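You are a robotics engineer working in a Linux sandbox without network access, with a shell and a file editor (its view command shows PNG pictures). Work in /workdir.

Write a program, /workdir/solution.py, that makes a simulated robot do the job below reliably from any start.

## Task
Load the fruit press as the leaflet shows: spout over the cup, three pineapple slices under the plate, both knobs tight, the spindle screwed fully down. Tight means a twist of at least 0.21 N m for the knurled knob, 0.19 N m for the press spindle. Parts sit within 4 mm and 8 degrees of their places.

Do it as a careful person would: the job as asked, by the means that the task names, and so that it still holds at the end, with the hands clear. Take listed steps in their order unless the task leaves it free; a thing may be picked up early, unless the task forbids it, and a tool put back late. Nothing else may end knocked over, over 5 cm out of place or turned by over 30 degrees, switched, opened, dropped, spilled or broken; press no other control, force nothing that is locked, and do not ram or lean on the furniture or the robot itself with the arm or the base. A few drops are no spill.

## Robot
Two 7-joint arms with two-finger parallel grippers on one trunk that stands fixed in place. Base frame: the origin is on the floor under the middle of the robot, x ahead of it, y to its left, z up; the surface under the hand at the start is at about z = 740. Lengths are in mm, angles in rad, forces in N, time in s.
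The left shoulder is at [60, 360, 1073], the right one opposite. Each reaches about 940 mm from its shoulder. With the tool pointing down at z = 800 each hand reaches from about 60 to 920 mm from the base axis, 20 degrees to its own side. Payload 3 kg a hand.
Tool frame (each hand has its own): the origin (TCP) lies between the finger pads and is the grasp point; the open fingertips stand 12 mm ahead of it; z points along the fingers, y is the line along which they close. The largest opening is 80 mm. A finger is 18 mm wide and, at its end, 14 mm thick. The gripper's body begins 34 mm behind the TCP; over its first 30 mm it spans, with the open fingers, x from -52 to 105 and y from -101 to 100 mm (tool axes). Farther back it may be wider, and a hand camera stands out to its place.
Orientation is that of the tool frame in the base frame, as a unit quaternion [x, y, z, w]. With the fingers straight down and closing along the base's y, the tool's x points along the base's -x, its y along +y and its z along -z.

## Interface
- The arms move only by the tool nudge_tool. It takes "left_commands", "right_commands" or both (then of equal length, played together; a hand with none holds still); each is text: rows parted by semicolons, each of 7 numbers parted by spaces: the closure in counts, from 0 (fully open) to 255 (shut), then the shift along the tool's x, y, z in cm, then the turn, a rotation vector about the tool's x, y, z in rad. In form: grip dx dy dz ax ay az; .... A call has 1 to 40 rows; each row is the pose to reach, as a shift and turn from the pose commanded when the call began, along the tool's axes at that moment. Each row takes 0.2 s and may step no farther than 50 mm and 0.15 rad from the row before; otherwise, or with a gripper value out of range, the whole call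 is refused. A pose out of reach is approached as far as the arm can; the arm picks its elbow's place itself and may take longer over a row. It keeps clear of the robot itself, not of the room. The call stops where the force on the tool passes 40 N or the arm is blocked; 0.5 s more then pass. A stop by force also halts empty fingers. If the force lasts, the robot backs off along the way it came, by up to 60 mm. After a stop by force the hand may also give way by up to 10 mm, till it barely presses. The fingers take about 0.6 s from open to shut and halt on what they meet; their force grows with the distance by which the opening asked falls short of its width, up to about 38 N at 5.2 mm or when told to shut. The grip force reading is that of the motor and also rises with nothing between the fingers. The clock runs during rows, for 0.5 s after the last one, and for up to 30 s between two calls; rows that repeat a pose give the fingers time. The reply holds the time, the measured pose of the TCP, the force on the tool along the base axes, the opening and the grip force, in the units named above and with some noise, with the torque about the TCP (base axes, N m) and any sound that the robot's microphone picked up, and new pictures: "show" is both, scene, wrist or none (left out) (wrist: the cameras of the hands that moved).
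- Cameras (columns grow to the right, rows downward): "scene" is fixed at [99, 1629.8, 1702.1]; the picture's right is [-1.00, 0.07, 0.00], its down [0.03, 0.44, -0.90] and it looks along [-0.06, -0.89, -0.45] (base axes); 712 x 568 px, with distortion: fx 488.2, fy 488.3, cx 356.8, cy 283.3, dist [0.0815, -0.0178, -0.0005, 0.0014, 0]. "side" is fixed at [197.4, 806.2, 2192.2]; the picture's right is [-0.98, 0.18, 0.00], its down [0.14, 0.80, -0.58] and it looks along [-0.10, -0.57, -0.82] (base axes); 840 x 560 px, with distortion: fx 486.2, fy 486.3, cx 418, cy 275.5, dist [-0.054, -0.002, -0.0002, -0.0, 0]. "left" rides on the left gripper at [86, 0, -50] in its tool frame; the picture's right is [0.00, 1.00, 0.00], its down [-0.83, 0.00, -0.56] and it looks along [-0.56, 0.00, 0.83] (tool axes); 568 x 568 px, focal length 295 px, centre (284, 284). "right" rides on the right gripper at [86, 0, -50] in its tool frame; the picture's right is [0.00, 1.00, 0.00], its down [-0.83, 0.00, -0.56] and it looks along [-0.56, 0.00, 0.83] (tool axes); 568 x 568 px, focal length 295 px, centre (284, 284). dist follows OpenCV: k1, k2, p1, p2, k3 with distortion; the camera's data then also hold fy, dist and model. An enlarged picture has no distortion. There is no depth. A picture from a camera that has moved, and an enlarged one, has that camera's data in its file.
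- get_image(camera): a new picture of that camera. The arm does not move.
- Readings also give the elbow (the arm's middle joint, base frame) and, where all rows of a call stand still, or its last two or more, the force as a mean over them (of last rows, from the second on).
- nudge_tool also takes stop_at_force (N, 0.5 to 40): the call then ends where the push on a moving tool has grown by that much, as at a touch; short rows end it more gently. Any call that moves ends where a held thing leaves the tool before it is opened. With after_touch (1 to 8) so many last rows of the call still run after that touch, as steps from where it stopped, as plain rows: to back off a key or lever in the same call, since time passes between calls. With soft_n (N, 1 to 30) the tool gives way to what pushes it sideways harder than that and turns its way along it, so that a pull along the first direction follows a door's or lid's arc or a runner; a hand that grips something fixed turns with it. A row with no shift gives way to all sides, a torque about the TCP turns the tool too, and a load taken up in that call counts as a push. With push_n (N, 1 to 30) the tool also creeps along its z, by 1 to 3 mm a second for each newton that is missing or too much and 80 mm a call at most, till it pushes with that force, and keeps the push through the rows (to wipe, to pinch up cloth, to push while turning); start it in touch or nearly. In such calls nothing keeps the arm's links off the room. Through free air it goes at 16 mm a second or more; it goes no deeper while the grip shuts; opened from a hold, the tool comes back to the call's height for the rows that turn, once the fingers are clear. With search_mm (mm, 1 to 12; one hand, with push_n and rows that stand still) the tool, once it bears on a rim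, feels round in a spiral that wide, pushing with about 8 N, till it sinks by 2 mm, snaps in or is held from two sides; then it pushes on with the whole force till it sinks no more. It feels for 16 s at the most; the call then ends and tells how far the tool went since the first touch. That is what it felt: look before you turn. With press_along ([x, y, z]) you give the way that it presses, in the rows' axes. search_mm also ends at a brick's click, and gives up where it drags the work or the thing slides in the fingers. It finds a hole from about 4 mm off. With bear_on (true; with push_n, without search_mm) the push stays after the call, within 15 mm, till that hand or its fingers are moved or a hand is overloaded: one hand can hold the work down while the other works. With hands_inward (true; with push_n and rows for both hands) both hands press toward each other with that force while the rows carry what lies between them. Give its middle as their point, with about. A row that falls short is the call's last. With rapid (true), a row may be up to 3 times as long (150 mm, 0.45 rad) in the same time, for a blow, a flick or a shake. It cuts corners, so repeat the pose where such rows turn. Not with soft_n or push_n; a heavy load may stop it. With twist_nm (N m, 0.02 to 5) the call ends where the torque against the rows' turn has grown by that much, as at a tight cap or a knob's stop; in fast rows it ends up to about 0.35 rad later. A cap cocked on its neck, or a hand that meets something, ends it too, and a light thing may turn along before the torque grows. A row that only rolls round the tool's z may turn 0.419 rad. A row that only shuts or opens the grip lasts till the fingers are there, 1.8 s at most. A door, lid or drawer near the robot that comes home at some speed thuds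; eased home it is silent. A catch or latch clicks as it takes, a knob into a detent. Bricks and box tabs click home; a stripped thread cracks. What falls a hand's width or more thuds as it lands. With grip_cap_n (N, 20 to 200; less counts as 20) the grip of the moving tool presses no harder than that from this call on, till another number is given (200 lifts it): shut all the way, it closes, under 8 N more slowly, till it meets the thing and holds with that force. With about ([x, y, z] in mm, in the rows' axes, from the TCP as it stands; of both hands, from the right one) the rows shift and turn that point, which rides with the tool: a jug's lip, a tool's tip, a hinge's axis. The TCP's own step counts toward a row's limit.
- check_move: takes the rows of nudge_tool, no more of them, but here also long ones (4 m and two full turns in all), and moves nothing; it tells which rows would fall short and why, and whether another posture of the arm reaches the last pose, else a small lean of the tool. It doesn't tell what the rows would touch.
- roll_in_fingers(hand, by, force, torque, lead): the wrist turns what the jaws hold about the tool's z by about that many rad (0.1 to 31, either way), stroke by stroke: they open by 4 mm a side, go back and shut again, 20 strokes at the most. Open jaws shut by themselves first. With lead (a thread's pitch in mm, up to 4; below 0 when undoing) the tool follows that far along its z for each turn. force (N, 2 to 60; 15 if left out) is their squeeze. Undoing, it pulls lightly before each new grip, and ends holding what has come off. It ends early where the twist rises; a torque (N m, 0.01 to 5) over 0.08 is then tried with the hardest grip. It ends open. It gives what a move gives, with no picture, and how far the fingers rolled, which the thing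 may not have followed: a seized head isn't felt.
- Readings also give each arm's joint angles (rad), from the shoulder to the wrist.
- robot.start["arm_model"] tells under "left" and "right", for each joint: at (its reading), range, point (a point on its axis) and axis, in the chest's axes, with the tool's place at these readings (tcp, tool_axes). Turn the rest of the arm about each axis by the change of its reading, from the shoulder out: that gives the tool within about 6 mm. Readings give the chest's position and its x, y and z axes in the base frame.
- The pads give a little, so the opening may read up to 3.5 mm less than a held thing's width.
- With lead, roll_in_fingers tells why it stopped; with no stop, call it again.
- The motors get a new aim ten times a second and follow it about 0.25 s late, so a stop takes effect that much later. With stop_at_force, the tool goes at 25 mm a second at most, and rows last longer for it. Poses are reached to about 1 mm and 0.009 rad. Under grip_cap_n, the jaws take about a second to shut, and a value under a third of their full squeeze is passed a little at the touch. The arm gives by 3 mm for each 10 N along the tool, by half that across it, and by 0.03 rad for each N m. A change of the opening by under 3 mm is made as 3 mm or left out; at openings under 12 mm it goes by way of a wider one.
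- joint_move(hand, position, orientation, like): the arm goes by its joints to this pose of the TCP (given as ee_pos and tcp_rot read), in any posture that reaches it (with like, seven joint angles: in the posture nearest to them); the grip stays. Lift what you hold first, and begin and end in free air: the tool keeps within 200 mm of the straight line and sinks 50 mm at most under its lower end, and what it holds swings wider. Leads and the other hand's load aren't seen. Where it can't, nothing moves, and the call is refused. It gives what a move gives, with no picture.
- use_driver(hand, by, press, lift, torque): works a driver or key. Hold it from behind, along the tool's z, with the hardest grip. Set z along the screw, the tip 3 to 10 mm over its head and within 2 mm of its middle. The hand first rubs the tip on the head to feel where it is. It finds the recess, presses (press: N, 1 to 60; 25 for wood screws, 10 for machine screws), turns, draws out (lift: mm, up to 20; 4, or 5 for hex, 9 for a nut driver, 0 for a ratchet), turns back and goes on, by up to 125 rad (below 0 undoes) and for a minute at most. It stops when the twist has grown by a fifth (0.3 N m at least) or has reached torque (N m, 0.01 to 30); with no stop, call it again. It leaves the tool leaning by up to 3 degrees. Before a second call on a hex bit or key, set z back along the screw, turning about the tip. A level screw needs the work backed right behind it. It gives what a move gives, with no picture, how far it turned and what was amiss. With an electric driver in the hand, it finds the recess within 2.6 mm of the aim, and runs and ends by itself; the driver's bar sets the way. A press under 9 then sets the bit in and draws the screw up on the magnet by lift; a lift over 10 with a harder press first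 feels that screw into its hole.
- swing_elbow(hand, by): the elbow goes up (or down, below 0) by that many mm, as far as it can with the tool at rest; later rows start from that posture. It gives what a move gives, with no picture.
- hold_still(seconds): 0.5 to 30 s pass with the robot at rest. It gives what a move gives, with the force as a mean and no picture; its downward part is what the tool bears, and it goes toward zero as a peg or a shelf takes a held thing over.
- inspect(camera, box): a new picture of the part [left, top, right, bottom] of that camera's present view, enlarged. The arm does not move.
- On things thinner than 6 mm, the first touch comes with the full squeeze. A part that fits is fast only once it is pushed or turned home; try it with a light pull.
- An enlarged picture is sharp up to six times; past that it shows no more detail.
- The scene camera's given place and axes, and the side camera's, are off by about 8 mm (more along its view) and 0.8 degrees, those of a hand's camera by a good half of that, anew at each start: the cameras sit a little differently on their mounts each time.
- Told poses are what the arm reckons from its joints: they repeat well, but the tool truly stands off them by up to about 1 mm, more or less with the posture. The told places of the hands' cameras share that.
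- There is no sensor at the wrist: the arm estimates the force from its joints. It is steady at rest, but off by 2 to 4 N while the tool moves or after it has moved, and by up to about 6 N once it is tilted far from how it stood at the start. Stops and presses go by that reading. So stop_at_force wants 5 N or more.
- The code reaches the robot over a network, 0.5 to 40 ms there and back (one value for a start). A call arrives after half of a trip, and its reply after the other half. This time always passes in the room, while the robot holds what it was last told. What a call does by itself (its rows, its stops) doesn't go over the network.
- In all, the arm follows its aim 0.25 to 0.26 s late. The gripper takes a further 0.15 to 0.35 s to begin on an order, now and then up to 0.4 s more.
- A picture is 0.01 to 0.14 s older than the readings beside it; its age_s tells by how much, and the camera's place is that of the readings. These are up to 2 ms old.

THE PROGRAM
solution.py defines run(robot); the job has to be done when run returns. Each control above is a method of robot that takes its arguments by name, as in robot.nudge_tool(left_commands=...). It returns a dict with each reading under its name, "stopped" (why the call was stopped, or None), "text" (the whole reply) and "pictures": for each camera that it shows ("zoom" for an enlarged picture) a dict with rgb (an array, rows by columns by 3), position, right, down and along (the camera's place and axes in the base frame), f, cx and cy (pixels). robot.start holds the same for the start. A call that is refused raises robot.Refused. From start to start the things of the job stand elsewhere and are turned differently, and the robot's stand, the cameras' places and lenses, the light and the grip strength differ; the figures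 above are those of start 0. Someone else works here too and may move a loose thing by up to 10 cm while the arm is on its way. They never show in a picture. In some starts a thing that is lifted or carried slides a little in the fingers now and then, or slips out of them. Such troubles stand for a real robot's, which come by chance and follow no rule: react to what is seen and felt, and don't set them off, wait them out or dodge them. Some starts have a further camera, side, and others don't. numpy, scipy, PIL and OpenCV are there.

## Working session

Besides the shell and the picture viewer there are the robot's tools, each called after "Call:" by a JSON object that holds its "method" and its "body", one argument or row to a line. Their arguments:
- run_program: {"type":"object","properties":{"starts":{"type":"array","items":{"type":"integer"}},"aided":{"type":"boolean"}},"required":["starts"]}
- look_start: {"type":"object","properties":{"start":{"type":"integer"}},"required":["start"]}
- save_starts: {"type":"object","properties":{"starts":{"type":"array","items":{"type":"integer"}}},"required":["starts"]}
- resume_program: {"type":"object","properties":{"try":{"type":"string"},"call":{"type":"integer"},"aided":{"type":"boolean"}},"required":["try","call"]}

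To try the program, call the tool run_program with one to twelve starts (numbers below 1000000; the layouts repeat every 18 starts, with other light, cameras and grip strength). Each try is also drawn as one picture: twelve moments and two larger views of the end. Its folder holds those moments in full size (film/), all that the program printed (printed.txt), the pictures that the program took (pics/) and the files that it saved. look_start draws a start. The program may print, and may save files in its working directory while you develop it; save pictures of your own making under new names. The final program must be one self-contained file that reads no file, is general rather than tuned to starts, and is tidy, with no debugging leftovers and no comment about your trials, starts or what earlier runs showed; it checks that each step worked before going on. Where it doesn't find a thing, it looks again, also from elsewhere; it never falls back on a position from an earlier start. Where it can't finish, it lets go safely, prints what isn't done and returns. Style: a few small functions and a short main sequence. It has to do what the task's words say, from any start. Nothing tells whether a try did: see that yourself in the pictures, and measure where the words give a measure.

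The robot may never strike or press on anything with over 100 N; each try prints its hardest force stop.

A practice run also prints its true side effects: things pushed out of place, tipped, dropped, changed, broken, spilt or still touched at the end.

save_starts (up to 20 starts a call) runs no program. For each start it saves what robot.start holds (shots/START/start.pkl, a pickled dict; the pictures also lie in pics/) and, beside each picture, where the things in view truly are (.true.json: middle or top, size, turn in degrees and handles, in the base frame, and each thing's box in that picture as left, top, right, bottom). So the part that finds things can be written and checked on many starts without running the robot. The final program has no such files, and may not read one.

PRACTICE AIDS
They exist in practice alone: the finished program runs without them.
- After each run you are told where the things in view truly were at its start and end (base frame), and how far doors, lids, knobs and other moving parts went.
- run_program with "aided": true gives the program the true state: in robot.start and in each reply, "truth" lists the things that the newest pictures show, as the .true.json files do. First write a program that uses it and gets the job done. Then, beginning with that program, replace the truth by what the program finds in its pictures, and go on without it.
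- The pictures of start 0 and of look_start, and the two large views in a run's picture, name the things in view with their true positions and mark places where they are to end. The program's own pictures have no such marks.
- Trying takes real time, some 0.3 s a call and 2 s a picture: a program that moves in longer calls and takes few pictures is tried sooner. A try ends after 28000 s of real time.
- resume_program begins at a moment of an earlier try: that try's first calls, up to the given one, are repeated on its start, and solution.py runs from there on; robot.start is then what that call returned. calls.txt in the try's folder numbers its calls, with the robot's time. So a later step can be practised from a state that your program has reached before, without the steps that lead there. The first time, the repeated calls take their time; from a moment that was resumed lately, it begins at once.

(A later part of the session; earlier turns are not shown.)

```bash
cd /workdir && cat src/a_head.py src/b_shapes.py
```

```text
"""Load the fruit press: cup, pan, sleeve, three slices, plate, crossbar, two knobs, spindle.

Lengths are in mm, poses are 4 x 4 matrices in the base frame. Every thing is modelled as a few
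prisms, which serve both to fit it to the hand cameras' pictures and to keep the hands off it.
"""
import contextlib
import functools
import itertools
from typing import NamedTuple, Sequence

import cv2
import numpy as np
from scipy.optimize import least_squares
from scipy.spatial.transform import Rotation

X, Y, Z = np.eye(3)
DOWN = np.diag([-1., 1, -1, 1])             # fingers down, camera on the robot's side
CAMERA = np.array([86., 0, -50])            # the hand camera's nominal place in the tool frame


class Failed(Exception):
    """A step that can't be done."""


class Retry(Exception):
    """A step that went wrong and is worth another try."""


# ---------------------------------------------------------------- poses

def shift(*xyz):
    T = np.eye(4)
    T[:3, 3] = np.hstack(xyz)
    return T


def turn(axis, degrees):
    T = np.eye(4)
    T[:3, :3] = Rotation.from_rotvec(np.multiply(axis, degrees), degrees=True).as_matrix()
    return T


def rotvec(T):
    return Rotation.from_matrix(T[:3, :3]).as_rotvec(degrees=True)


def carry(T, points):
    return points @ T[:3, :3].T + T[:3, 3]


def unit(v):
    return v / (norm(v, axis=-1, keepdims=True) + 1e-12)


def swing(a, b):
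    """The smallest turn that takes direction a to direction b, as a rotation vector."""
    return unit(np.cross(a, b) + 1e-9 * X) * np.degrees(np.arccos(np.clip(a @ b, -1, 1)))


def tilt(T):
    return norm(swing(Z, T[:3, 2]))


def bearing(v):
    return np.degrees(np.arctan2(v[1], v[0]))


def at_height(T, z):
    return shift(0, 0, z - T[2, 3]) @ T


def level(T, point=np.zeros(3)):
    """The pose set upright by a turn about a point of its own."""
    pivot = carry(T, point)
    return shift(pivot) @ turn(swing(T[:3, 2], Z), 1) @ shift(-pivot) @ T


inv, norm = np.linalg.inv, np.linalg.norm


# ---------------------------------------------------------------- shapes

class Prism:
    """The hull of some circles (x, y, radius), from height low to high; flat ones are mere outlines."""

    def __init__(self, low, high, *circles, bore=0):
        ring = np.exp(2j * np.pi * (np.arange(40) + .5) / 40)
        spots = np.concatenate([x + 1j * y + r * ring for x, y, r in circles])
        corners = spots[cv2.convexHull(np.float32(np.c_[spots.real, spots.imag]), returnPoints=False)[:, 0]]
        sides = np.roll(corners, -1) - corners
        self.low, self.high, self.circles, self.bore = low, high, circles, bore
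        self.corners = np.c_[corners.real, corners.imag, 0 * sides.real]
        self.normals = np.r_[unit(np.c_[sides.imag, -sides.real, 0 * sides.real]), [Z, -Z]]
        self.limits = np.r_[(self.normals[:-2] * self.corners).sum(1), high, -low]
        run = np.r_[0, np.cumsum(abs(sides))]
        line = np.interp(np.linspace(0, run[-1], int(5 * run[-1] ** .5), False), run, np.r_[corners, corners[0]])
        ahead = (np.roll(line, -1) - np.roll(line, 1)) / 2
        rings = [(line, z) for z in {low, high}] + ([(bore * line / abs(line), high)] if bore else [])
        self.points = np.vstack([np.c_[ring.real, ring.imag, 0 * ring.real + z] for ring, z in rings])
        self.tangents = np.tile(np.c_[ahead.real, ahead.imag, 0 * line.real], (len(rings), 1))

    def placed(self, T):
        """A copy at the upright pose T; only one that stays on the axis keeps its bore."""
        circles = [(*carry(T, np.array([x, y, 0]))[:2], r) for x, y, r in self.circles]
        return Prism(self.low + T[2, 3], self.high + T[2, 3], *circles, bore=self.bore * (norm(T[:2, 3]) < 5))

    def sides(self, eye):
        """Points on the two upright lines of the silhouette, each with its tangent."""
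        facing = self.normals[:-2] @ eye > self.limits[:-2]
        heights, step = np.linspace(self.low, self.high, int(3 * (self.high - self.low) ** .5), False, True)
        points = (self.corners[facing != np.roll(facing, 1), None] + np.outer(heights + step / 2, Z)).reshape(-1, 3)
        return np.c_[points, 0 * points + step * Z]

    def entry(self, starts, ways, margin):
        """How far the rays run till they meet the prism, grown by the margin."""
        rate = ways @ self.normals.T + 1e-9
        t = (self.limits + margin - starts @ self.normals.T) / rate
        near, far = np.where(rate < 0, t, 0).max(1), np.where(rate > 0, t, np.inf).min(1)
        met = near < far
        if self.bore:
            met &= np.max([np.hypot(*(starts + d[:, None] * ways).T[:2]) for d in (near, far)], 0) > self.bore - margin
        return np.where(met, near, np.inf)


def disc(low, high, radius, x=0, y=0, bore=0):
    return Prism(low, high, (x, y, radius), bore=bore)


def block(low, high, xs, ys, radius=.5):
    inner = lambda a, b: (min(a, b) + radius, max(a, b) - radius)
    return Prism(low, high, *[(x, y, radius) for x in inner(*xs) for y in inner(*ys)])


class Grip(NamedTuple):
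    """Where the fingers shut (along that pose's y), on what width, how much higher they may, and from which
    sides. In a rough grip the thing may turn, so that the width that they find can't be foretold."""
    pose: np.ndarray
    width: float
    slack: float
    ways: Sequence = range(0, 180, 15)
    rough: bool = False

    @property
    def release(self):
        return min(self.width + (24 if self.rough else 7), 80)

    def holds(self, width, tolerance):
        return width > .7 if self.rough else abs(width - self.width) <= tolerance


class Kind:
    """A sort of thing. Its key point has the colour; `period` is the turn after which it looks the same
    (0: round). `rests` are the tilts at which it lies on a table and `releases` those at which to put it
    down there, the best first. It counts as seen from the score `least` on."""

    def __init__(self, name, prisms, key=(0, 0, 0), colour=None, period=0, rests=(0,), releases=(), grips=(), least=.5):
        self.name, self.prisms, self.key, self.colour = name, prisms, np.array(key, float), colour
        self.period, self.rests, self.grips, self.least = period, rests, grips, least
        self.releases = releases or rests
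        self.points = np.vstack([p.points for p in prisms])
        self.tangents = np.vstack([p.tangents for p in prisms])
        self.solids = [p for p in prisms if p.high > p.low]
        self.middle = (self.points.min(0) + self.points.max(0)) / 2
        self.size = norm(self.points - self.middle, axis=1).max()


class Thing:
    def __init__(self, kind, pose):
        self.kind, self.pose, self.score, self.grip, self.alarms = kind, pose, 0, None, 0

    @property
    def key(self):
        return carry(self.pose, self.kind.key)

    @property
    def points(self):
        return carry(self.pose, self.kind.points)

    def flipped(self, T, about):
        return Thing(self.kind, self.pose @ shift(about) @ T @ shift(-about))

    def settle(self):
        """Take a slight tilt for noise; a round thing gets its x axis along its tilt."""
        if tilt(self.pose) > 95 and 180 not in self.kind.rests:         # its two ends are alike
            self.pose = self.flipped(turn(Y, 180), self.kind.middle).pose
        if tilt(self.pose) < (7 if self.kind is KNOB else 3):
            self.pose = level(self.pose, self.kind.key)
        if not self.kind.period:
            self.pose = shift(self.pose[:3, 3]) @ turn(Z, bearing(self.pose[:3, 2])) @ turn(Y, tilt(self.pose))

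    def entry(self, starts, ways, margin=0):
        starts, ways = carry(inv(self.pose), starts), np.broadcast_to(ways @ self.pose[:3, :3], starts.shape)
        near = norm(np.cross(self.kind.middle - starts, ways), axis=1) < self.kind.size + 2 * abs(margin)
        out = np.full(len(starts), np.inf)
        if near.any():
            out[near] = np.min([p.entry(starts[near], ways[near], margin) for p in self.kind.solids], 0)
        return out


def entry(things, starts, ways, margin=0):
    return np.min([np.full(len(starts), np.inf)] + [t.entry(starts, ways, margin) for t in things], 0)


BOTH = (-1, 1)
BASE_CORNERS = (90.5, -29, 4), (78.3, 44.6, 16), (65, 58.5, 16), (34, -118, 16)
FRAME = Kind('frame', [
    Prism(0, 11, *[(s * x, y, r) for s in BOTH for x, y, r in BASE_CORNERS]),
    disc(12, 51, 47), disc(51, 55.7, 58), disc(12, 17.7, 29.5, y=-92), disc(17.7, 17.7, 26.4, y=-92),
    *[disc(56, 64, 3.5, 54 * np.cos(a), 54 * np.sin(a)) for a in np.radians([45, 135, 240, 300])],
    *[p for s in BOTH for p in (disc(12, 23, 10, 68 * s), disc(23, 152, 7, 68 * s), disc(152, 176.5, 4, 68 * s))]],
    (0, 0, 56), 'green', 360, least=.33)
TRAY = Kind('tray', [block(0, 4, (-128, 128), (-118, 118), 14), block(10, 10, (-130, 130), (-120, 120), 14)],
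            (0, 0, 4), 'red', 180)
BOARD = Kind('board', [block(0, 10, (-120, 120), (-110, 110)), block(10, 50, (-21, 21), (53, 95), 2),
                       disc(50, 50, 7.8, y=74), *[block(10, 20, (s * 35, s * 45), (-24, 24)) for s in BOTH]],
             (0, -60, 10), 'wood', 360, least=.35)
CUP = Kind('cup', [disc(0, 38, 23.6), disc(38, 40.3, 26.3, bore=23.5)], (0, 0, 20),
           rests=(0, 87, 180), releases=(0, 15, 87),
           grips=[Grip(shift(36 * Z), 49.7, 8), Grip(shift(18 * Z), 47.5, 6)])
PAN = Kind('pan', [disc(0, 22, 50, bore=47), disc(0, 4, 47), disc(8, 8, 29), block(0, 12.5, (-10.6, 10.6), (-78, -49))],
           (0, 0, 11), period=360, rests=(0, 180), releases=(0, 30, 55),
           grips=[Grip(shift(0, -64, 14) @ turn(Z, 90), 21, 4, [0]), Grip(shift(0, -66, 4) @ turn(Z, 90), 21, 4, [0])])
SLEEVE = Kind('sleeve', [disc(0, 70, 35.2, bore=32.2), disc(0, 0, 32.2)], (0, 0, 35),
              rests=(0, 90), releases=(0, 15, 90), grips=[Grip(shift(64 * Z), 70, 8)])
SLICE = Kind('slice', [disc(0, 16.5, 28.3), disc(16.6, 16.6, 7.3)], (0, 0, 16.5), 'yellow',
             grips=[Grip(shift(20 * Z), 54, 3)])
PLATE = Kind('plate', [disc(0, 4, 31), disc(5, 22, 11)], (0, 0, 4),
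             rests=(0, 11, 138, 180), releases=(0, 30, 55, 138, 120, 180),
             grips=[Grip(shift(22 * Z), 21, 4), Grip(shift(2 * Z), 62, 5)])
BAR = Kind('crossbar', [Prism(0, 13.8, (70, 0, 14), (-76.7, 6.7, 7.3), (-76.7, -6.7, 7.3)),
                        disc(14, 19.8, 13.5, bore=9.1), *[disc(14, 14, 4.7, 68 * s) for s in BOTH]],
           (36, 0, 14), 'green', 360, rests=(0, 90, 180), releases=(0, 30, 55, 70),
           grips=[Grip(shift(14 * Z), 28, 5, [0]), *[Grip(shift(60 * s, 0, 7), 28, 5, [0]) for s in BOTH]])
KNOB = Kind('knob', [disc(0, 7, 9), disc(7, 17.2, 14.6), disc(18, 18, 4.1), disc(0, 0, 4.1)], (0, 0, 12.5), 'dark',
            rests=(0, 53, 90, 180), releases=(0, 20, 53, 73, 90, 110, 180), least=.45,
            grips=[Grip(shift(13 * Z), 29, 11)])
SPINDLE = Kind('spindle', [disc(0, 13, 5.7), disc(13, 62, 7), disc(62, 70, 11), disc(70, 87, 26), disc(88, 90, 7)],
               (0, 0, 79), 'red', rests=(72, 65, 79, 180), least=.32,
               grips=[Grip(shift(79 * Z), 53, 9), Grip(shift(46 * Z), 14, 6), Grip(shift(36 * Z), 14, 6),
                      Grip(shift(25, 0, 78.5) @ turn(Y, 90) @ turn(Z, 90), 17.5, 3, range(120, 241, 15))])

BODY = Kind('gripper', [block(-60, -34, (-24, 24), (-101, 101)), block(-112, -60, (-32, 32), (-103, 103)),
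                        block(-81, -45, (-52, -30), (-17, 17)), block(-82, -49, (75, 111), (-14, 14)),
                        block(-100, -68, (30, 80), (-8, 8)), block(-160, -118, (-35, 35), (-93, -40)),
                        disc(-280, -112, 50)])
WRIST = Kind('wrist', [disc(-65, 65, 70)])


@functools.cache
def hand(width):
    fingers = [block(low, high, (-x, x), (s * (width / 2 + inner), s * (width / 2 + outer))) for s in BOTH
               for low, high, x, inner, outer in ((-6, 12, 9, 0, 14), (-15, -6, 10, 5, 21), (-34, -15, 11, 12, 31))]
    return Kind('hand', fingers + [block(-45, -34, (-21, 21), (-100, 100))])
```

```bash
cd /workdir && cat src/c_vision.py
```

```text
# ---------------------------------------------------------------- seeing

HUES = {'red': (0, 14, .4), 'wood': (31, 11, .25), 'yellow': (50, 12, .3), 'green': (135, 40, .12)}
# How far a fit may shift a thing (mm) and turn it (degrees).
LYING, FLAT, FREE = (5, 5, .1, .1, .1, 5), (5, 5, 5, .1, .1, 5), (5, 5, 5, 8, 8, 8)
ANYHOW = range(0, 181, 15)                  # the tilts at which to look for a thing that has fallen


class View:
    """A hand camera's picture."""

    def __init__(self, arm, picture):
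        self.arm, self.rgb, self.f = arm, picture['rgb'], picture['f']
        self.centre = np.array([picture['cx'], picture['cy']]) - .5
        self.told = shift(carry(arm.pose, CAMERA))
        axes = np.c_[picture['right'], picture['down'], picture['along']]
        self.told[:3, :3] = Rotation.from_matrix(axes).as_matrix()
        self.tool, self.width, self.cache = arm.pose, arm.width, {}
        self.held = {arm.load: Thing(arm.load.kind, arm.load.pose)} if arm.load else {}

    @property
    def pose(self):
        return self.told @ self.arm.mount

    def pixels(self, points):
        q = carry(inv(self.pose), points)
        return q[..., :2] / np.maximum(q[..., 2:], 1) * self.f + self.centre

    def scale(self, point):
        """Pixels to the mm at that point."""
        return self.f / max(carry(inv(self.pose), point)[2], 1)

    def shows(self, points, things=()):
        if 'clear' not in self.cache:
            self.cache['clear'] = np.full(self.rgb.shape[:2], 255, np.uint8)
            for prism in hand(round(self.width)).solids:
                outline = cv2.convexHull(np.int32(self.pixels(carry(self.tool, prism.points))))
                cv2.fillConvexPoly(self.cache['clear'], outline, 0)
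        seen = sample(self.cache['clear'], self.pixels(points))[:, 0] > 252
        things, ways = [self.held.get(t, t) for t in things], self.pose[:3, 3] - points[seen]
        seen[seen] = entry(things, points[seen], unit(ways), -.4) > norm(ways, axis=1)
        return seen

    def edges(self, thing, others, most=2000):
        """Some of the thing's visible edge points, the edges' normals in the picture, and their lengths."""
        kind, eye = thing.kind, carry(inv(thing.pose), self.pose[:3, 3])
        rows = np.vstack([np.c_[kind.points, kind.tangents], *[p.sides(eye) for p in kind.solids]])
        rows = rows[::len(rows) // most + 1]
        points, tangents = carry(thing.pose, rows[:, :3]), rows[:, 3:] @ thing.pose[:3, :3].T
        seen = self.shows(points, [thing, *others])
        along = self.pixels(points[seen] + tangents[seen]) - self.pixels(points[seen])
        return points[seen], unit(along)[:, ::-1] * [1, -1], norm(along, axis=1)

    def field(self, blur, points):
        """Strength of the edges at these points by direction (as doubled angles), up to 1, at that blur in pixels."""
        grade = max(round(2 * np.log2(blur)), 0)
        if grade not in self.cache:
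            blur = 2 ** (grade / 2)
            image = cv2.GaussianBlur(np.sqrt(np.float32(self.rgb) + 10), (0, 0), .8 * blur)
            gx, gy = (cv2.Sobel(image, -1, *d, ksize=1) * blur for d in ((1, 0), (0, 1)))
            xx, yy, xy = (gx * gx).sum(2), (gy * gy).sum(2), (gx * gy).sum(2)
            floor = .03 + 2 * np.median((xx + yy)[::4, ::4])
            self.cache[grade] = np.int16(1e4 * np.dstack([xx - yy, 2 * xy]) / (xx + yy + floor)[..., None])
        return sample(self.cache[grade], self.pixels(points)) / np.float32(1e4)

    def mask(self, colour):
        flat = self.rgb[::4, ::4].reshape(-1, 3) + 1.
        grey = np.median(flat[np.ptp(flat, axis=1) <= .25 * flat.max(1)], 0)
        image = cv2.GaussianBlur(np.float32(self.rgb) / np.float32(grey), (0, 0), 1)
        hue, depth, light = cv2.split(cv2.cvtColor(image, cv2.COLOR_RGB2HSV))
        if colour == 'dark':
            return np.float32((light < .7) & (depth < .4))
        middle, spread, least = HUES[colour]
        return np.float32((abs((hue - middle + 180) % 360 - 180) < spread) & (depth > least))


def sample(image, pixels):
    flat = np.float32(pixels).reshape(-1, 1, 2)
    parts = [cv2.remap(image, flat[i:i + 30000], None, cv2.INTER_LINEAR) for i in range(0, len(flat), 30000)]
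    return np.vstack(parts).reshape(*pixels.shape[:-1], -1)


def support(thing, views, others, offsets=np.zeros((1, 3)), blur=.6, most=2000):
    """The length of the thing's edges that the pictures bear out, for each offset of it, and the length in view."""
    borne, length = np.zeros(len(offsets)), thing.kind.size * min(most / len(thing.kind.points), 1)
    for view in views:
        points, normals, lengths = view.edges(thing, others, most)
        if len(points):
            scale, (nx, ny) = view.scale(thing.key), normals.T
            found = view.field(blur * scale, points + offsets[:, None])
            borne += (found[..., 0] * (nx * nx - ny * ny) + found[..., 1] * 2 * nx * ny) @ lengths / scale
            length += lengths.sum() / scale
    return borne, length


def scores(*arguments):
    return np.divide(*support(*arguments))


def evidence(thing, views, others, table, blur=.6, power=1):
    """The score beyond chance, times a power of the length in view. It counts against a pose that it reaches
    into the table or another thing, and a little that the thing doesn't rest at that tilt by itself."""
    (borne,), length = support(thing, views, others, blur=blur)
    points = thing.points[::3]
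    sunk = np.mean((points[:, 2] < table - 6) | (entry(others, points, Z, -4) <= 0))
    odd = np.clip(abs(np.subtract(thing.kind.rests, tilt(thing.pose))).min() - 3, 0, 6)
    return (borne / length - .7 * thing.kind.least - 1.5 * sunk - .025 * odd) * length ** power


def edge_rows(view, thing, others, reach):
    """For each edge point: how it moves with the thing, how far off the picture has it, and how clearly."""
    points, normals, _ = view.edges(thing, others)
    if not len(points):
        return np.zeros((0, 8))
    scale = view.scale(thing.key)
    reach, blur = max(reach * scale, 1.5), max(reach * scale / 4, .7)
    steps = np.linspace(-reach, reach, 17)
    spots = view.pixels(points)[:, None] + steps[:, None] * normals[:, None]
    image = cv2.GaussianBlur(np.float32(view.rgb) ** .75, (0, 0), blur)
    half = blur * .7 * normals[:, None]
    slope = norm(sample(image, spots + half) - sample(image, spots - half), axis=2)
    left, mid, right = slope[:, :-2], slope[:, 1:-1], slope[:, 2:]
    merit = ((mid >= left) & (mid > right)) * mid / (mid + 4) * np.exp(-(steps[1:-1] / reach) ** 2)
    best = np.arange(len(points)), merit.argmax(1)
    between = ((left - right) / np.minimum(left + right - 2 * mid, -1e-6))[best].clip(-1, 1) * reach / 16
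    moves = np.stack([((view.pixels(points + d) - view.pixels(points)) * normals).sum(1) for d in np.eye(3)], 1)
    turns = np.radians(np.cross(points - thing.key, moves))
    weight = merit[best] / max(1, .4 * scale) ** 2
    off = steps[1:-1][best[1]] + between
    return np.c_[moves, turns, off, weight / (1 + (2.5 * off / reach) ** 2)]


def fit(thing, views, others, loose=FREE, reaches=(3, 2, 1.4, 1, 1), around=0, axes=np.eye(3)):
    """Move the thing onto its edges in the pictures, after trying places that far around; gives its score."""
    others = [t for t in others if t is not thing]
    if around:
        offsets = grid(np.zeros(3), around, max(around / 10, 1))
        values = scores(thing, views, others, offsets, max(around / 14, .7), 300) - .07 * norm(offsets, axis=1) / around
        thing.pose = shift(offsets[values.argmax()]) @ thing.pose
    axes = np.kron(np.eye(2), axes)
    moved, stiff = np.zeros(6), axes * 4 / np.square(loose) @ axes.T
    for reach in reaches:
        rows = np.vstack([np.zeros(8)] + [edge_rows(view, thing, others, reach) for view in views])
        J, off, weight = rows[:, :6], rows[:, 6], rows[:, 7]
        step = np.linalg.solve(J.T * weight @ J + stiff, J.T * weight @ off - stiff @ moved)
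        thing.pose = shift(thing.key + step[:3]) @ turn(step[3:], 1) @ shift(-thing.key) @ thing.pose
        moved += step
    thing.score = scores(thing, views, others)[0]
    return thing.score


def grid(middle, reach, step):
    xs, ys = (np.arange(-(r // step), r // step + 1) * step for r in np.broadcast_to(reach, 2))
    return middle + np.stack(np.meshgrid(xs, ys, [0.]), -1).reshape(-1, 3)


def nearest(views, point, count=4):
    return sorted((v for v in views if v.shows(point[None])[0]), key=lambda v: -v.scale(point))[:count]


def coloured(views, points, kind):
    """Whether the pictures show the kind's colour round these points."""
    votes, seen = np.zeros((2, len(points)))
    for view in views:
        if kind not in view.cache:
            size = int(min(kind.size / 2, 25) * view.f / max(view.pose[2, 3] - points[:, 2].min(), 50)) + 1
            view.cache[kind] = cv2.blur(view.mask(kind.colour), (size, size))
        shown = view.shows(points)
        votes += shown * sample(view.cache[kind], view.pixels(points))[:, 0]
        seen += shown
    return votes > np.maximum(.3 * seen, min(len(views) / 3, 1))


def attitudes(kind, leans):
    """Poses, with the key point at the origin, that cover all the ways in which a thing may lie at these tilts."""
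    for lean, spin in itertools.product(leans, (0, 90) if kind is BAR else [0]):
        spread = 1.2 * kind.period if kind.period and kind is not PAN else 360 * np.sin(np.radians(lean))
        for heading in np.linspace(0, kind.period or 360, max(round(spread / (20 if kind is KNOB else 12)), 1), False):
            if lean % 180 or not spin:
                yield turn(Z, heading) @ turn(Y, lean) @ turn(Z, spin) @ shift(-kind.key)


def guesses(kind, views, others, middle, reach, step, leans):
    """The best poses, with their scores, on each patch of a grid of spots; the thing rests on what is under it."""
    pad = int(2 * kind.size / step) + 1
    spots = grid(middle, np.add(reach, pad * step), step)
    shape = -1, (spots[:, 1] == spots[0, 1]).sum()
    ground = np.float32(1001 - entry(others, spots + 1000 * Z, -Z, -1)).clip(0).reshape(shape)
    spots = spots.reshape(*shape, 3)[pad:-pad, pad:-pad].reshape(-1, 3)
    rows, columns = np.subtract(ground.shape, 2 * pad)
    on_part = np.isfinite(entry([t for t in others if t.kind.grips and leans is not ANYHOW], spots, Z))
    highest = np.where(np.isfinite(entry([t for t in others if t.kind is FRAME], spots, Z)), 200, 22 - 99 * on_part)
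    patches = np.unique(spots[:, :2] // (40 * step), axis=0, return_inverse=True)[1]
    for pose in attitudes(kind, leans):
        points = carry(pose, kind.points)
        cells = np.int32(np.round(points[:, :2] / step)) + pad
        heights = functools.reduce(np.maximum, (ground[j:j + rows, i:i + columns] - np.float32(z)
                                                for (i, j), z in zip(cells, points[:, 2]))).ravel()
        keys, likely = spots + np.outer(heights, Z), heights + points[:, 2].min() < highest
        if kind.colour:
            likely &= coloured(views, keys, kind)
        for patch in np.unique(patches[likely]):
            here = keys[likely & (patches == patch)]
            centre = np.median(here, 0)
            model = Thing(kind, shift(centre) @ pose)
            values = scores(model, nearest(views, centre), [], here - centre, .7 * step, 100)
            for _ in range(3):
                best = values.argmax()
                yield values[best], Thing(kind, shift(here[best]) @ pose)
                values[norm(here - here[best], axis=1) < kind.size] = -1


def home_in(thing, views, others, step, turns):
    """Shift and turn a rough guess, in ever finer steps, to where it scores best."""
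    for fineness in (1, 2, 4):
        offsets, blur = grid(np.zeros(3), step / fineness, step / fineness / 2), max(step / fineness / 2, 1)
        poses = [shift(thing.key) @ turn(Z, a) @ shift(-thing.key) @ thing.pose for a in turns]
        values = np.array([scores(Thing(thing.kind, T), views, others, offsets, blur, 150) for T in poses])
        best, offset = np.unravel_index(values.argmax(), values.shape)
        thing.pose, turns = shift(offsets[offset]) @ poses[best], np.array([-2.5, 0, 2.5]) / fineness


def refine(thing, views, others, table, fallen=True):
    """The best of a match and the twins that look much like it; one that has fallen may lie on any side."""
    kind, flips = thing.kind, [np.eye(4)]
    if kind is BAR:
        flips = [turn(X, roll) @ turn(Z, spin) for roll in range(0, 360 if fallen else 1, 90) for spin in (0, 180)]
    elif fallen and 180 in kind.rests:
        flips.append(turn(Y, 180))
    twins = [thing.flipped(T, kind.middle if kind is BAR else kind.key) for T in flips]
    for twin in twins:
        for reaches in [(4, 3, 2, 2, 1.5), (3, 2, 1.4)] * fallen + [(1.4, 1)]:
            fit(twin, views, others, FREE, reaches)
    best = max(twins, key=lambda t: evidence(t, views, others, table))
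    if kind is PAN:
        spins = [Thing(PAN, best.pose @ turn(Z, spin)) for spin in range(0, 360, 3)]
        best = max(spins, key=lambda t: evidence(t, views, others, table, 1.2))
        fit(best, views, others)
    return best


def search(kind, views, others, middle, reach, leans, count=1):
    """The best matches for a kind of thing that lies at one of these tilts, within reach of a place on the table."""
    step, table = np.clip(kind.size / 12, 2.5, 9), middle[2]
    close = lambda t: nearest(views, t.key, 5)
    ranked = lambda things: sorted(things, key=lambda t: -evidence(t, close(t), others, table, power=.5))
    found = guesses(kind, views, others, middle, reach, step, leans)
    found, tried, chosen = [thing for _, thing in sorted(found, key=lambda f: -f[0])], [], []
    while found and len(tried) < 3 * (1 + count + len(leans)):
        thing = found[0]
        found = [t for t in found if norm(t.key - thing.key) > kind.size / 2 or angle(t, thing) > 30]
        home_in(thing, close(thing), others, step, (-5, 0, 5))
        fit(thing, close(thing), others, FREE, (4, 3, 2, 2, 1.5, 1))
        tried.append(thing)
    short_list = ranked(tried)[:3 * count + len(leans) // 3]
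    for thing in ranked(refine(t, close(t), others, table, leans is ANYHOW) for t in short_list):
        if all(norm(thing.key - t.key) > (kind.size if t in chosen else 12) for t in chosen + others if t.kind is kind):
            chosen.append(thing)
    return chosen[:count]


def angle(a, b):
    """How differently two things of a kind are turned, as far as it can be seen."""
    between = inv(a.pose) @ b.pose
    return norm(rotvec(between)) if a.kind.period else tilt(between)


def alike(a, b):
    return norm(a.key - b.key) < 12 and angle(a, b) < 20


def matches(views):
    """Features that two of the pictures share: the pictures' numbers and the rays in the camera's axes."""
    sift, features, pairs = cv2.SIFT_create(1500, contrastThreshold=.015, enable_precise_upscale=True), [], []
    for view in views:
        keys, marks = sift.detectAndCompute(cv2.cvtColor(view.rgb, cv2.COLOR_RGB2GRAY), None)
        features.append((np.array([[*(k.pt - view.centre) / view.f, 1] for k in keys]), marks))
    for i, j in itertools.combinations(range(len(views)), 2):
        for a, b in cv2.BFMatcher().knnMatch(features[i][1], features[j][1], k=2):
            rays = features[i][0][a.queryIdx], features[j][0][a.trainIdx]
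            if a.distance < .72 * b.distance and norm(rays[0] - rays[1]) > .06:
                pairs.append((i, j, *rays))
    return map(np.array, zip(*pairs))


def pad_corner(views, side):
    """The outer corner of an open finger's black pad: a view, the corner's place, and its pixel there."""
    image = cv2.GaussianBlur(np.float32(np.median([v.rgb for v in views], 0)) ** .75, (0, 0), .7)
    view, known, steps = views[0], np.array([8.8, 49.2 * side, 9.6]), np.arange(-3.5, 3.5, .1)
    edges = [(side * Y, -Z), (Z, -side * Y)]

    def light(places, along):
        spots = carry(view.tool, places[:, None] + np.arange(2, 7)[:, None] * along)
        return sample(image, view.pixels(spots)).mean((1, 2)) + 1

    places = known + np.roll(grid(np.zeros(3), 16, .5), 1, axis=1)
    contrasts = [light(places + across, along) / light(places - across, along) for across, along in edges]
    seen = places[np.min(contrasts, 0).argmax()]
    for across, along in edges * 2:
        rise = np.gradient(light(seen + steps[:, None] * across, along)).clip(0)
        seen = seen + across * np.average(steps, weights=rise ** 4 + 1e-12)
    return view, carry(view.tool, known), view.pixels(carry(view.tool, seen))


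def calibrate(views):
    """Find how the hand cameras sit on their mounts, from the fingers and from features that they see
    from several poses. Gives the features' places."""
    i, j, first, second = matches(views)
    arms = list(dict.fromkeys(view.arm for view in views))
    corners = [pad_corner([v for v in views if v.arm is arm], side) for arm in arms for side in BOTH]

    def rays(x):
        for arm, m in zip(arms, x.reshape(-1, 6)):
            arm.mount = shift(m[:3] * 3) @ turn(m[3:], .4)
        T = np.array([view.pose for view in views])
        a, b = np.einsum('nij,nj->ni', T[i, :3, :3], first), np.einsum('nij,nj->ni', T[j, :3, :3], second)
        return T[i, :3, 3], T[j, :3, 3] - T[i, :3, 3], a, b

    def misses(x):
        _, base, a, b = rays(x)
        na, nb = np.cross(base, a), np.cross(base, b)
        pads = [np.tile(view.pixels(place) - pixel, 100) for view, place, pixel in corners]
        return np.hstack([views[0].f * (na * b).sum(1) / np.sqrt((na * na + nb * nb).sum(1)), *pads, .3 * x])

    x = np.zeros(6 * len(arms))
    for scale in (10, 3, 1, .4):
        x = least_squares(misses, x, loss='cauchy', f_scale=scale).x
    start, base, a, b = rays(x)
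    across = np.cross(a, b)
    places = start + a * ((np.cross(base, b) * across).sum(1) / (across * across).sum(1))[:, None]
    return places[(abs(misses(x)[:len(i)]) < 1) & (norm(across, axis=1) > .15)]


def leaflet(places, table):
    """The leaflet on its stand, as a slab through the features that lie in one leaning plane."""
    places, best = places[(places[:, 2] > table + 15) & (places[:, 2] < table + 400)], []
    for a, b, c in np.random.default_rng(0).choice(places, (2000 * (len(places) > 0), 3)):
        normal = unit(np.cross(b - a, c - a))
        members = places[abs((places - a) @ normal) < 4]
        if .3 < abs(normal[2]) < .8 and len(members) > len(best):
            best = members
    if len(best) < 40:
        return []
    middle = np.median(best, 0)
    normal = np.linalg.svd(best - middle, full_matrices=False)[2][2]
    normal *= np.sign(normal[2])
    pose = shift(middle) @ turn(Z, bearing(normal)) @ turn(Y, np.degrees(np.arccos(normal[2])))
    local = carry(inv(pose), best)
    low, high = np.percentile(local[:, 1], (2, 98))
    spare = max((420 - high + low) / 2, 0) + 20
    foot = (table - middle[2]) / pose[2, 0]
    return [Thing(Kind('leaflet', [block(-40, 4, (foot - 340, foot), (low - spare, high + spare))]), pose)]


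def bare_spots(views, middle):
    """Places on the table with no edges round them in any picture, and the room that each has."""
    spots = grid(middle, (300, 600), 10)
    busy, seen = np.ones((2, len(spots)))
    for view in views:
        shown = view.shows(spots)
        busy += shown * norm(view.field(2, spots), axis=1)
        seen += shown
    room = 10 * cv2.distanceTransform(np.pad(np.uint8(busy < .5 * seen).reshape(121, 61), 1), cv2.DIST_L2, 5)
    return np.c_[spots, room[1:-1, 1:-1].ravel()]
```

```bash
cd /workdir && cat src/d_arm.py src/f_dev.py dev/rs_head.py dev/x1.py dev/x2.py
```

```text
# ---------------------------------------------------------------- arms

SPAN = 715          # from shoulder to wrist, a little short of where the elbow snaps through


class Arm:
    def __init__(self, robot, side):
        self.robot, self.side, self.sign = robot, side, 1 if side == 'left' else -1
        self.shoulder = np.add(robot.start['chest position'], robot.start['arm_model'][side]['point'][0])
        self.park = shift(400, 450 * self.sign, 1080) @ DOWN
        self.posture = robot.start[side + '_joint angles']
        self.mount, self.grip = np.eye(4), 0
        self.load = self.hold = None            # the thing in the fingers, and the tool's pose in its frame
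        self.origin = None                      # the pose from which the load was taken
        self.seeming = None                     # the load's pose in the tool's frame, as the camera has it
        self.read(robot.start)

    def read(self, reply, goal=None):
        """Note the readings, and the commanded pose from which the next rows count."""
        self.pose = shift(reply[self.side + '_ee_pos'])
        self.pose[:3, :3] = Rotation.from_quat(reply[self.side + '_tcp_rot']).as_matrix()
        self.width, self.joints, self.aim = reply[self.side + '_width'], reply[self.side + '_joint angles'], self.pose
        self.weight = -reply[self.side + '_contact_force'][2]
        trace(self, goal)  # dev
        if goal is not None and not reply['stopped']:
            miss = inv(goal) @ self.pose
            if norm(miss[:3, 3]) < 2.5 and norm(rotvec(miss)) < 1.5:
                self.aim = goal @ shift(miss[:3, 3] / 4) @ turn(rotvec(miss), 1 / 4)
        if self.load:
            self.load.pose = self.pose @ inv(self.hold)
        return reply['stopped']

    def wrist(self, T):
        """Roughly where the wrist joint stands with the tool at T (one pose or many)."""
        along = T[..., :3, 2]
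        behind = T[..., :3, 3] - 207 * along
        return behind + 88 * unit(np.cross(along, np.cross(self.shoulder - behind, along)))

    def strain(self, T):
        """How awkward the poses are for this arm; infinite where they are out of its range."""
        out, z, x = T[..., :3, 3] - self.shoulder, T[..., :3, 2], T[..., :3, 0]
        flat = x[..., :2] - z[..., :2] * x[..., 2:] / (z[..., 2:] - 1.000001)
        heading = np.degrees(np.arctan2(-flat[..., 1], -flat[..., 0]) - np.arctan2(out[..., 1], out[..., 0]))
        heading = abs((heading + 45 * self.sign + 180) % 360 - 180)
        lean, span = np.degrees(np.arccos(-z[..., 2].clip(-1, 1))), norm(self.wrist(T) - self.shoulder, axis=-1)
        cost = (heading / 90) ** 2 + (lean / 20) ** 2 + ((span - span.clip(330, 580)) / 50) ** 2
        return np.where((heading < 158) & (lean < 80) & (span < SPAN - 1), cost, np.inf)

    def angles(self, T):
        """Position, lean and heading, the heading counted within the wrist's range."""
        lean = swing(-Z, T[:3, 2])
        middle = bearing(T[:3, 3] - self.shoulder) - 45 * self.sign
        heading = bearing((turn(lean, -1) @ T @ DOWN)[:3, 0])
        return np.r_[T[:3, 3], lean, (heading - middle + 180) % 360 - 180 + middle]

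    def within(self, T):
        """The pose, drawn toward the shoulder where it would overstretch the arm."""
        out = self.wrist(T) - self.shoulder
        excess = norm(out[:2]) - np.sqrt(max(SPAN ** 2 - out[2] ** 2, 0))
        return shift(-max(excess, 0) * unit(out[:2]), 0) @ T

    def path(self, poses, step, degrees):
        out = []
        for a, b in itertools.pairwise([self.angles(T) for T in [self.aim, *poses]]):
            turned = norm((b - a)[3:6]) + abs(b - a)[6]
            n = int(max(norm((b - a)[:3]) / step, turned / degrees)) + 1
            out += [shift(v[:3]) @ turn(v[3:6], 1) @ turn(Z, v[6]) @ DOWN for v in np.linspace(a, b, n + 1)[1:]]
        return [self.within(T) for T in out]

    def rows(self, poses):
        rows, last = [], np.zeros(3)
        for T in poses:
            D = inv(self.aim) @ T
            w = np.radians(rotvec(D))
            last = min(w, w - 2 * np.pi * unit(w), key=lambda v: norm(v - last))
            rows.append('%d %.3f %.3f %.3f %.5f %.5f %.5f' % (self.grip, *D[:3, 3] / 10, *last))
        return {self.side + '_commands': ';'.join(rows)}

    def reaches(self, *poses):
        try:
            text = self.robot.check_move(**self.rows(self.path(poses, 400, 60)))['text']
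            if 'every row is in reach' not in text: print(self.side, 'from', self.angles(self.aim), 'to', self.angles(poses[-1]), '%.1f' % self.strain(poses[-1]), len(self.path(poses, 400, 60)), text, file=open('reach.txt', 'a'))  # dev
            return 'every row is in reach' in text
        except self.robot.Refused:
            return False

    def move(self, *poses, step=45, **options):
        """Go through the poses; tells why the arm stopped early, if it did."""
        path = self.path(poses, step, 8)
        path.append(path[-1])
        for i in range(0, len(path), 40):
            part = path[i:i + 40]
            stopped = self.read(self.robot.nudge_tool(**self.rows(part), **options), part[-1])
            if stopped:
                log('   stop', self.side, stopped, self.pose[:3, 3], 'of', part[-1][:3, 3], 'w', self.width)  # dev
                return stopped

    def go(self, *poses, **options):
        stopped = self.move(*poses, **options)
        if stopped:
            raise Retry(stopped)

    def lift(self, by):
        """Go straight up; a load that is stuck is given up, so that it doesn't drag the press along."""
        for part in (7, by - 7) if self.load else (by,):
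            self.go(shift(0, 0, part) @ self.aim, step=10)
            if self.load and self.weight > 12:
                self.load = None
                raise Retry('it is stuck')

    def lower(self, T, step):
        """Feel the way straight down to T; tells by how much the hand stopped short."""
        for force in (6, 10):
            if not self.move(T, step=step, stop_at_force=force) or self.pose[2, 3] < T[2, 3] + 2.5 or self.lost():
                break
        return self.pose[2, 3] - T[2, 3]

    def feel_round(self):
        """Press the load down and feel round for the way into its seat."""
        down = (-self.aim[2, :3]).round(4).tolist()
        self.read(self.robot.nudge_tool(**self.rows([self.aim] * 3), push_n=10, search_mm=3, press_along=down))
        log('  search', DEV['last']['text'].split('first touch')[-1][:120].replace(chr(10), ' '))  # dev

    def lost(self):
        return self.load and not self.load.grip.holds(self.width, 5)

    def open_to(self, width, **options):
        self.grip = round(255 * (1 - min(width, 80) / 80))
        self.read(self.robot.nudge_tool(**self.rows([self.aim]), **options), self.aim)

    def cramped(self):
        """Whether the elbow has drifted far to a side or has snapped through."""
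        return abs(self.joints[2]) > .7 or self.joints[3] < .5

    def unwind(self):
        """Take the parking pose in a posture like the one at the start."""
        place, quaternion = self.park[:3, 3].tolist(), Rotation.from_matrix(self.park[:3, :3]).as_quat().tolist()
        log('  unwind', self.side, self.joints)  # dev
        with contextlib.suppress(self.robot.Refused):
            self.read(self.robot.joint_move(hand=self.side, position=place, orientation=quaternion, like=self.posture))
        log('  unwound', self.joints)  # dev

    def twist(self, by, lead, torque):
        """Turn the screw between the fingers; tells whether it was stopped by that torque."""
        stopped = self.read(self.robot.roll_in_fingers(hand=self.side, by=by, lead=lead, torque=torque))
        log('  roll', torque, stopped, DEV['last'].get('fingers rolled'), DEV['last'].get('strokes'), self.pose[:3, 3], self.width)  # dev
        self.grip = round(255 * (1 - self.width / 80))
        return 'torque' in (stopped or '')

    def look(self):
        view = View(self, self.robot.get_image(camera=self.side)['pictures'][self.side])
        keep(view)  # dev
        return view


import pickle, time  # dev
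DEV = {}  # dev
np.set_printoptions(precision=1, suppress=True, linewidth=200)  # dev
def dev_start(robot, bench):  # dev
    DEV.update(bench=bench, t=0, n=0, truth=[], t0=time.time())  # dev
    class Spy:  # dev
        def __getattr__(s, name):  # dev
            f = getattr(robot, name)  # dev
            if name in ('start', 'Refused'): return f  # dev
            def g(**k):  # dev
                DEV['n'] += 1  # dev
                r = f(**k)  # dev
                DEV['last'] = r; DEV['t'] = r.get('time', DEV['t']); DEV['truth'] = r.get('truth') or DEV['truth']  # dev
                if r.get('stopped') or r.get('sound'): open('texts.txt', 'a').write('%d %s\n' % (DEV['n'], r['text']))  # dev
                return r  # dev
            return g  # dev
    bench.robot = Spy()  # dev
    for a in bench.arms: a.robot = bench.robot  # dev
def log(*a):  # dev
    print('%4d %4.0f' % (DEV.get('n', 0), DEV.get('t', 0)), *a, file=open('log.txt', 'a') if 'n' in DEV else None)  # dev
def said(t):  # dev
    s = '%s %.2f %s t%.1f' % (t.kind.name, t.score, t.key, tilt(t.pose))  # dev
    m = carry(t.pose, t.kind.middle)  # dev
    tr = [x for x in DEV.get('truth', []) if t.kind.name in x['name']]  # dev
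    if tr:  # dev
        x = min(tr, key=lambda x: norm(m - x['centre']))  # dev
        s += ' [err %s t%d]' % (m - x['centre'], x['tilt'])  # dev
    return s  # dev
def delta(arm, a, b):  # dev
    R = arm.pose[:3, :3]  # dev
    return np.r_[(a.key - b.key) @ R, rotvec(a.pose @ inv(b.pose)) @ R]  # dev
def keep(v):  # dev
    b = DEV['bench']  # dev
    pickle.dump(dict(n=DEV['n'], side=v.arm.side, pose=v.tool, width=v.width, told=v.told, f=v.f, centre=v.centre, mount=v.arm.mount, table=b.table, truth=DEV['truth'],  # dev
        load=b.things.index(v.arm.load) if v.arm.load else None, things=[(t.kind.name, t.pose) for t in b.things]), open('views.pkl', 'ab'))  # dev
def trace(arm, goal):  # dev
    if 'n' in DEV: print(DEV['n'], arm.side, arm.angles(arm.pose), arm.joints, arm.width, DEV['last'].get(arm.side + '_contact_force'), 'miss %.1f' % norm((goal - arm.pose)[:3, 3]) if goal is not None else '', file=open('trace.txt', 'a'))  # dev
DROPS = 0  # dev
def mishap(bench, arm, seat):  # dev
    import os  # dev
    rng = DEV.setdefault('rng', np.random.default_rng(int(sum(bench.robot.start['left_ee_pos']) * 10)))  # dev
    t = arm.load  # dev
    if not DROPS or hasattr(t, 'dropped'): return  # dev
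    t.dropped = 1  # dev
    if rng.random() > {SLICE: .3, KNOB: .4}.get(t.kind, .6): return  # dev
    T = bench.cleared(arm, shift(0, 0, 35) @ bench.place(seat) @ arm.hold @ shift(0, 32, 0), arm.width, 16)  # dev
    path = arm.path([T], 10, 5); f = rng.uniform(.2, 1.1); P = path[min(int(f * len(path)), len(path) - 1)]  # dev
    bench.travel(arm, bench.cleared(arm, at_height(P, T[2, 3]), arm.width, 16))  # dev
    arm.open_to(80); arm.open_to(0); log('DROP', t.kind.name, '%.2f' % f, arm.pose[:3, 3])  # dev
    raise Retry('test drop')  # dev

def resumed(robot, run, n):
    import glob
    f = open('/workdir/runs/%s/views.pkl' % run, 'rb'); V = []
    with contextlib.suppress(EOFError):
        while True: V.append(pickle.load(f))
    st = int(run.split('start')[1]); now = robot.hold_still(seconds=.5)
    class R:
        start = {**pickle.load(open('/workdir/shots/%d/start.pkl' % (st % 18), 'rb')), **now}
        def __getattr__(s, k): return getattr(robot, k)
    bench = Bench(R()); dev_start(bench.robot, bench)
    v = [v for v in V if v['n'] <= n][-1]
    pts, bench.spots = pickle.load(open('/workdir/runs/%s/cal.pkl' % run, 'rb'))
    K = {k.name: k for k, _ in STOCK}
    bench.things = leaflet(pts, 740) + [Thing(K[k], T) for k, T in v['things'] if k in K]; bench.table = v['table']
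    for t in bench.things: t.score = .6
    for a in bench.arms:
        a.mount = [w for w in V if w['things'] and w['side'] == a.side][0]['mount']
        a.posture = pickle.load(open('/workdir/shots/%d/start.pkl' % (st % 18), 'rb'))[a.side + '_joint angles']
        a.grip = 0 if a.width > 79 else 255
    return bench

def run(robot):
    bench = resumed(robot, '026_start106', 258)
    frame, = bench.all(FRAME)
    thing = max(bench.all(SLICE), key=lambda t: t.key[2])
    try:
        install(bench, thing, shift(0, 0, 81))
    except (Failed, Retry) as why: print('FAILED', why)
    bench.make_way()

def run(robot):
    bench = resumed(robot, '026_start104', 538)
    arm = bench.arms[1]
    arm.look(); arm.lift(45); arm.look()
```

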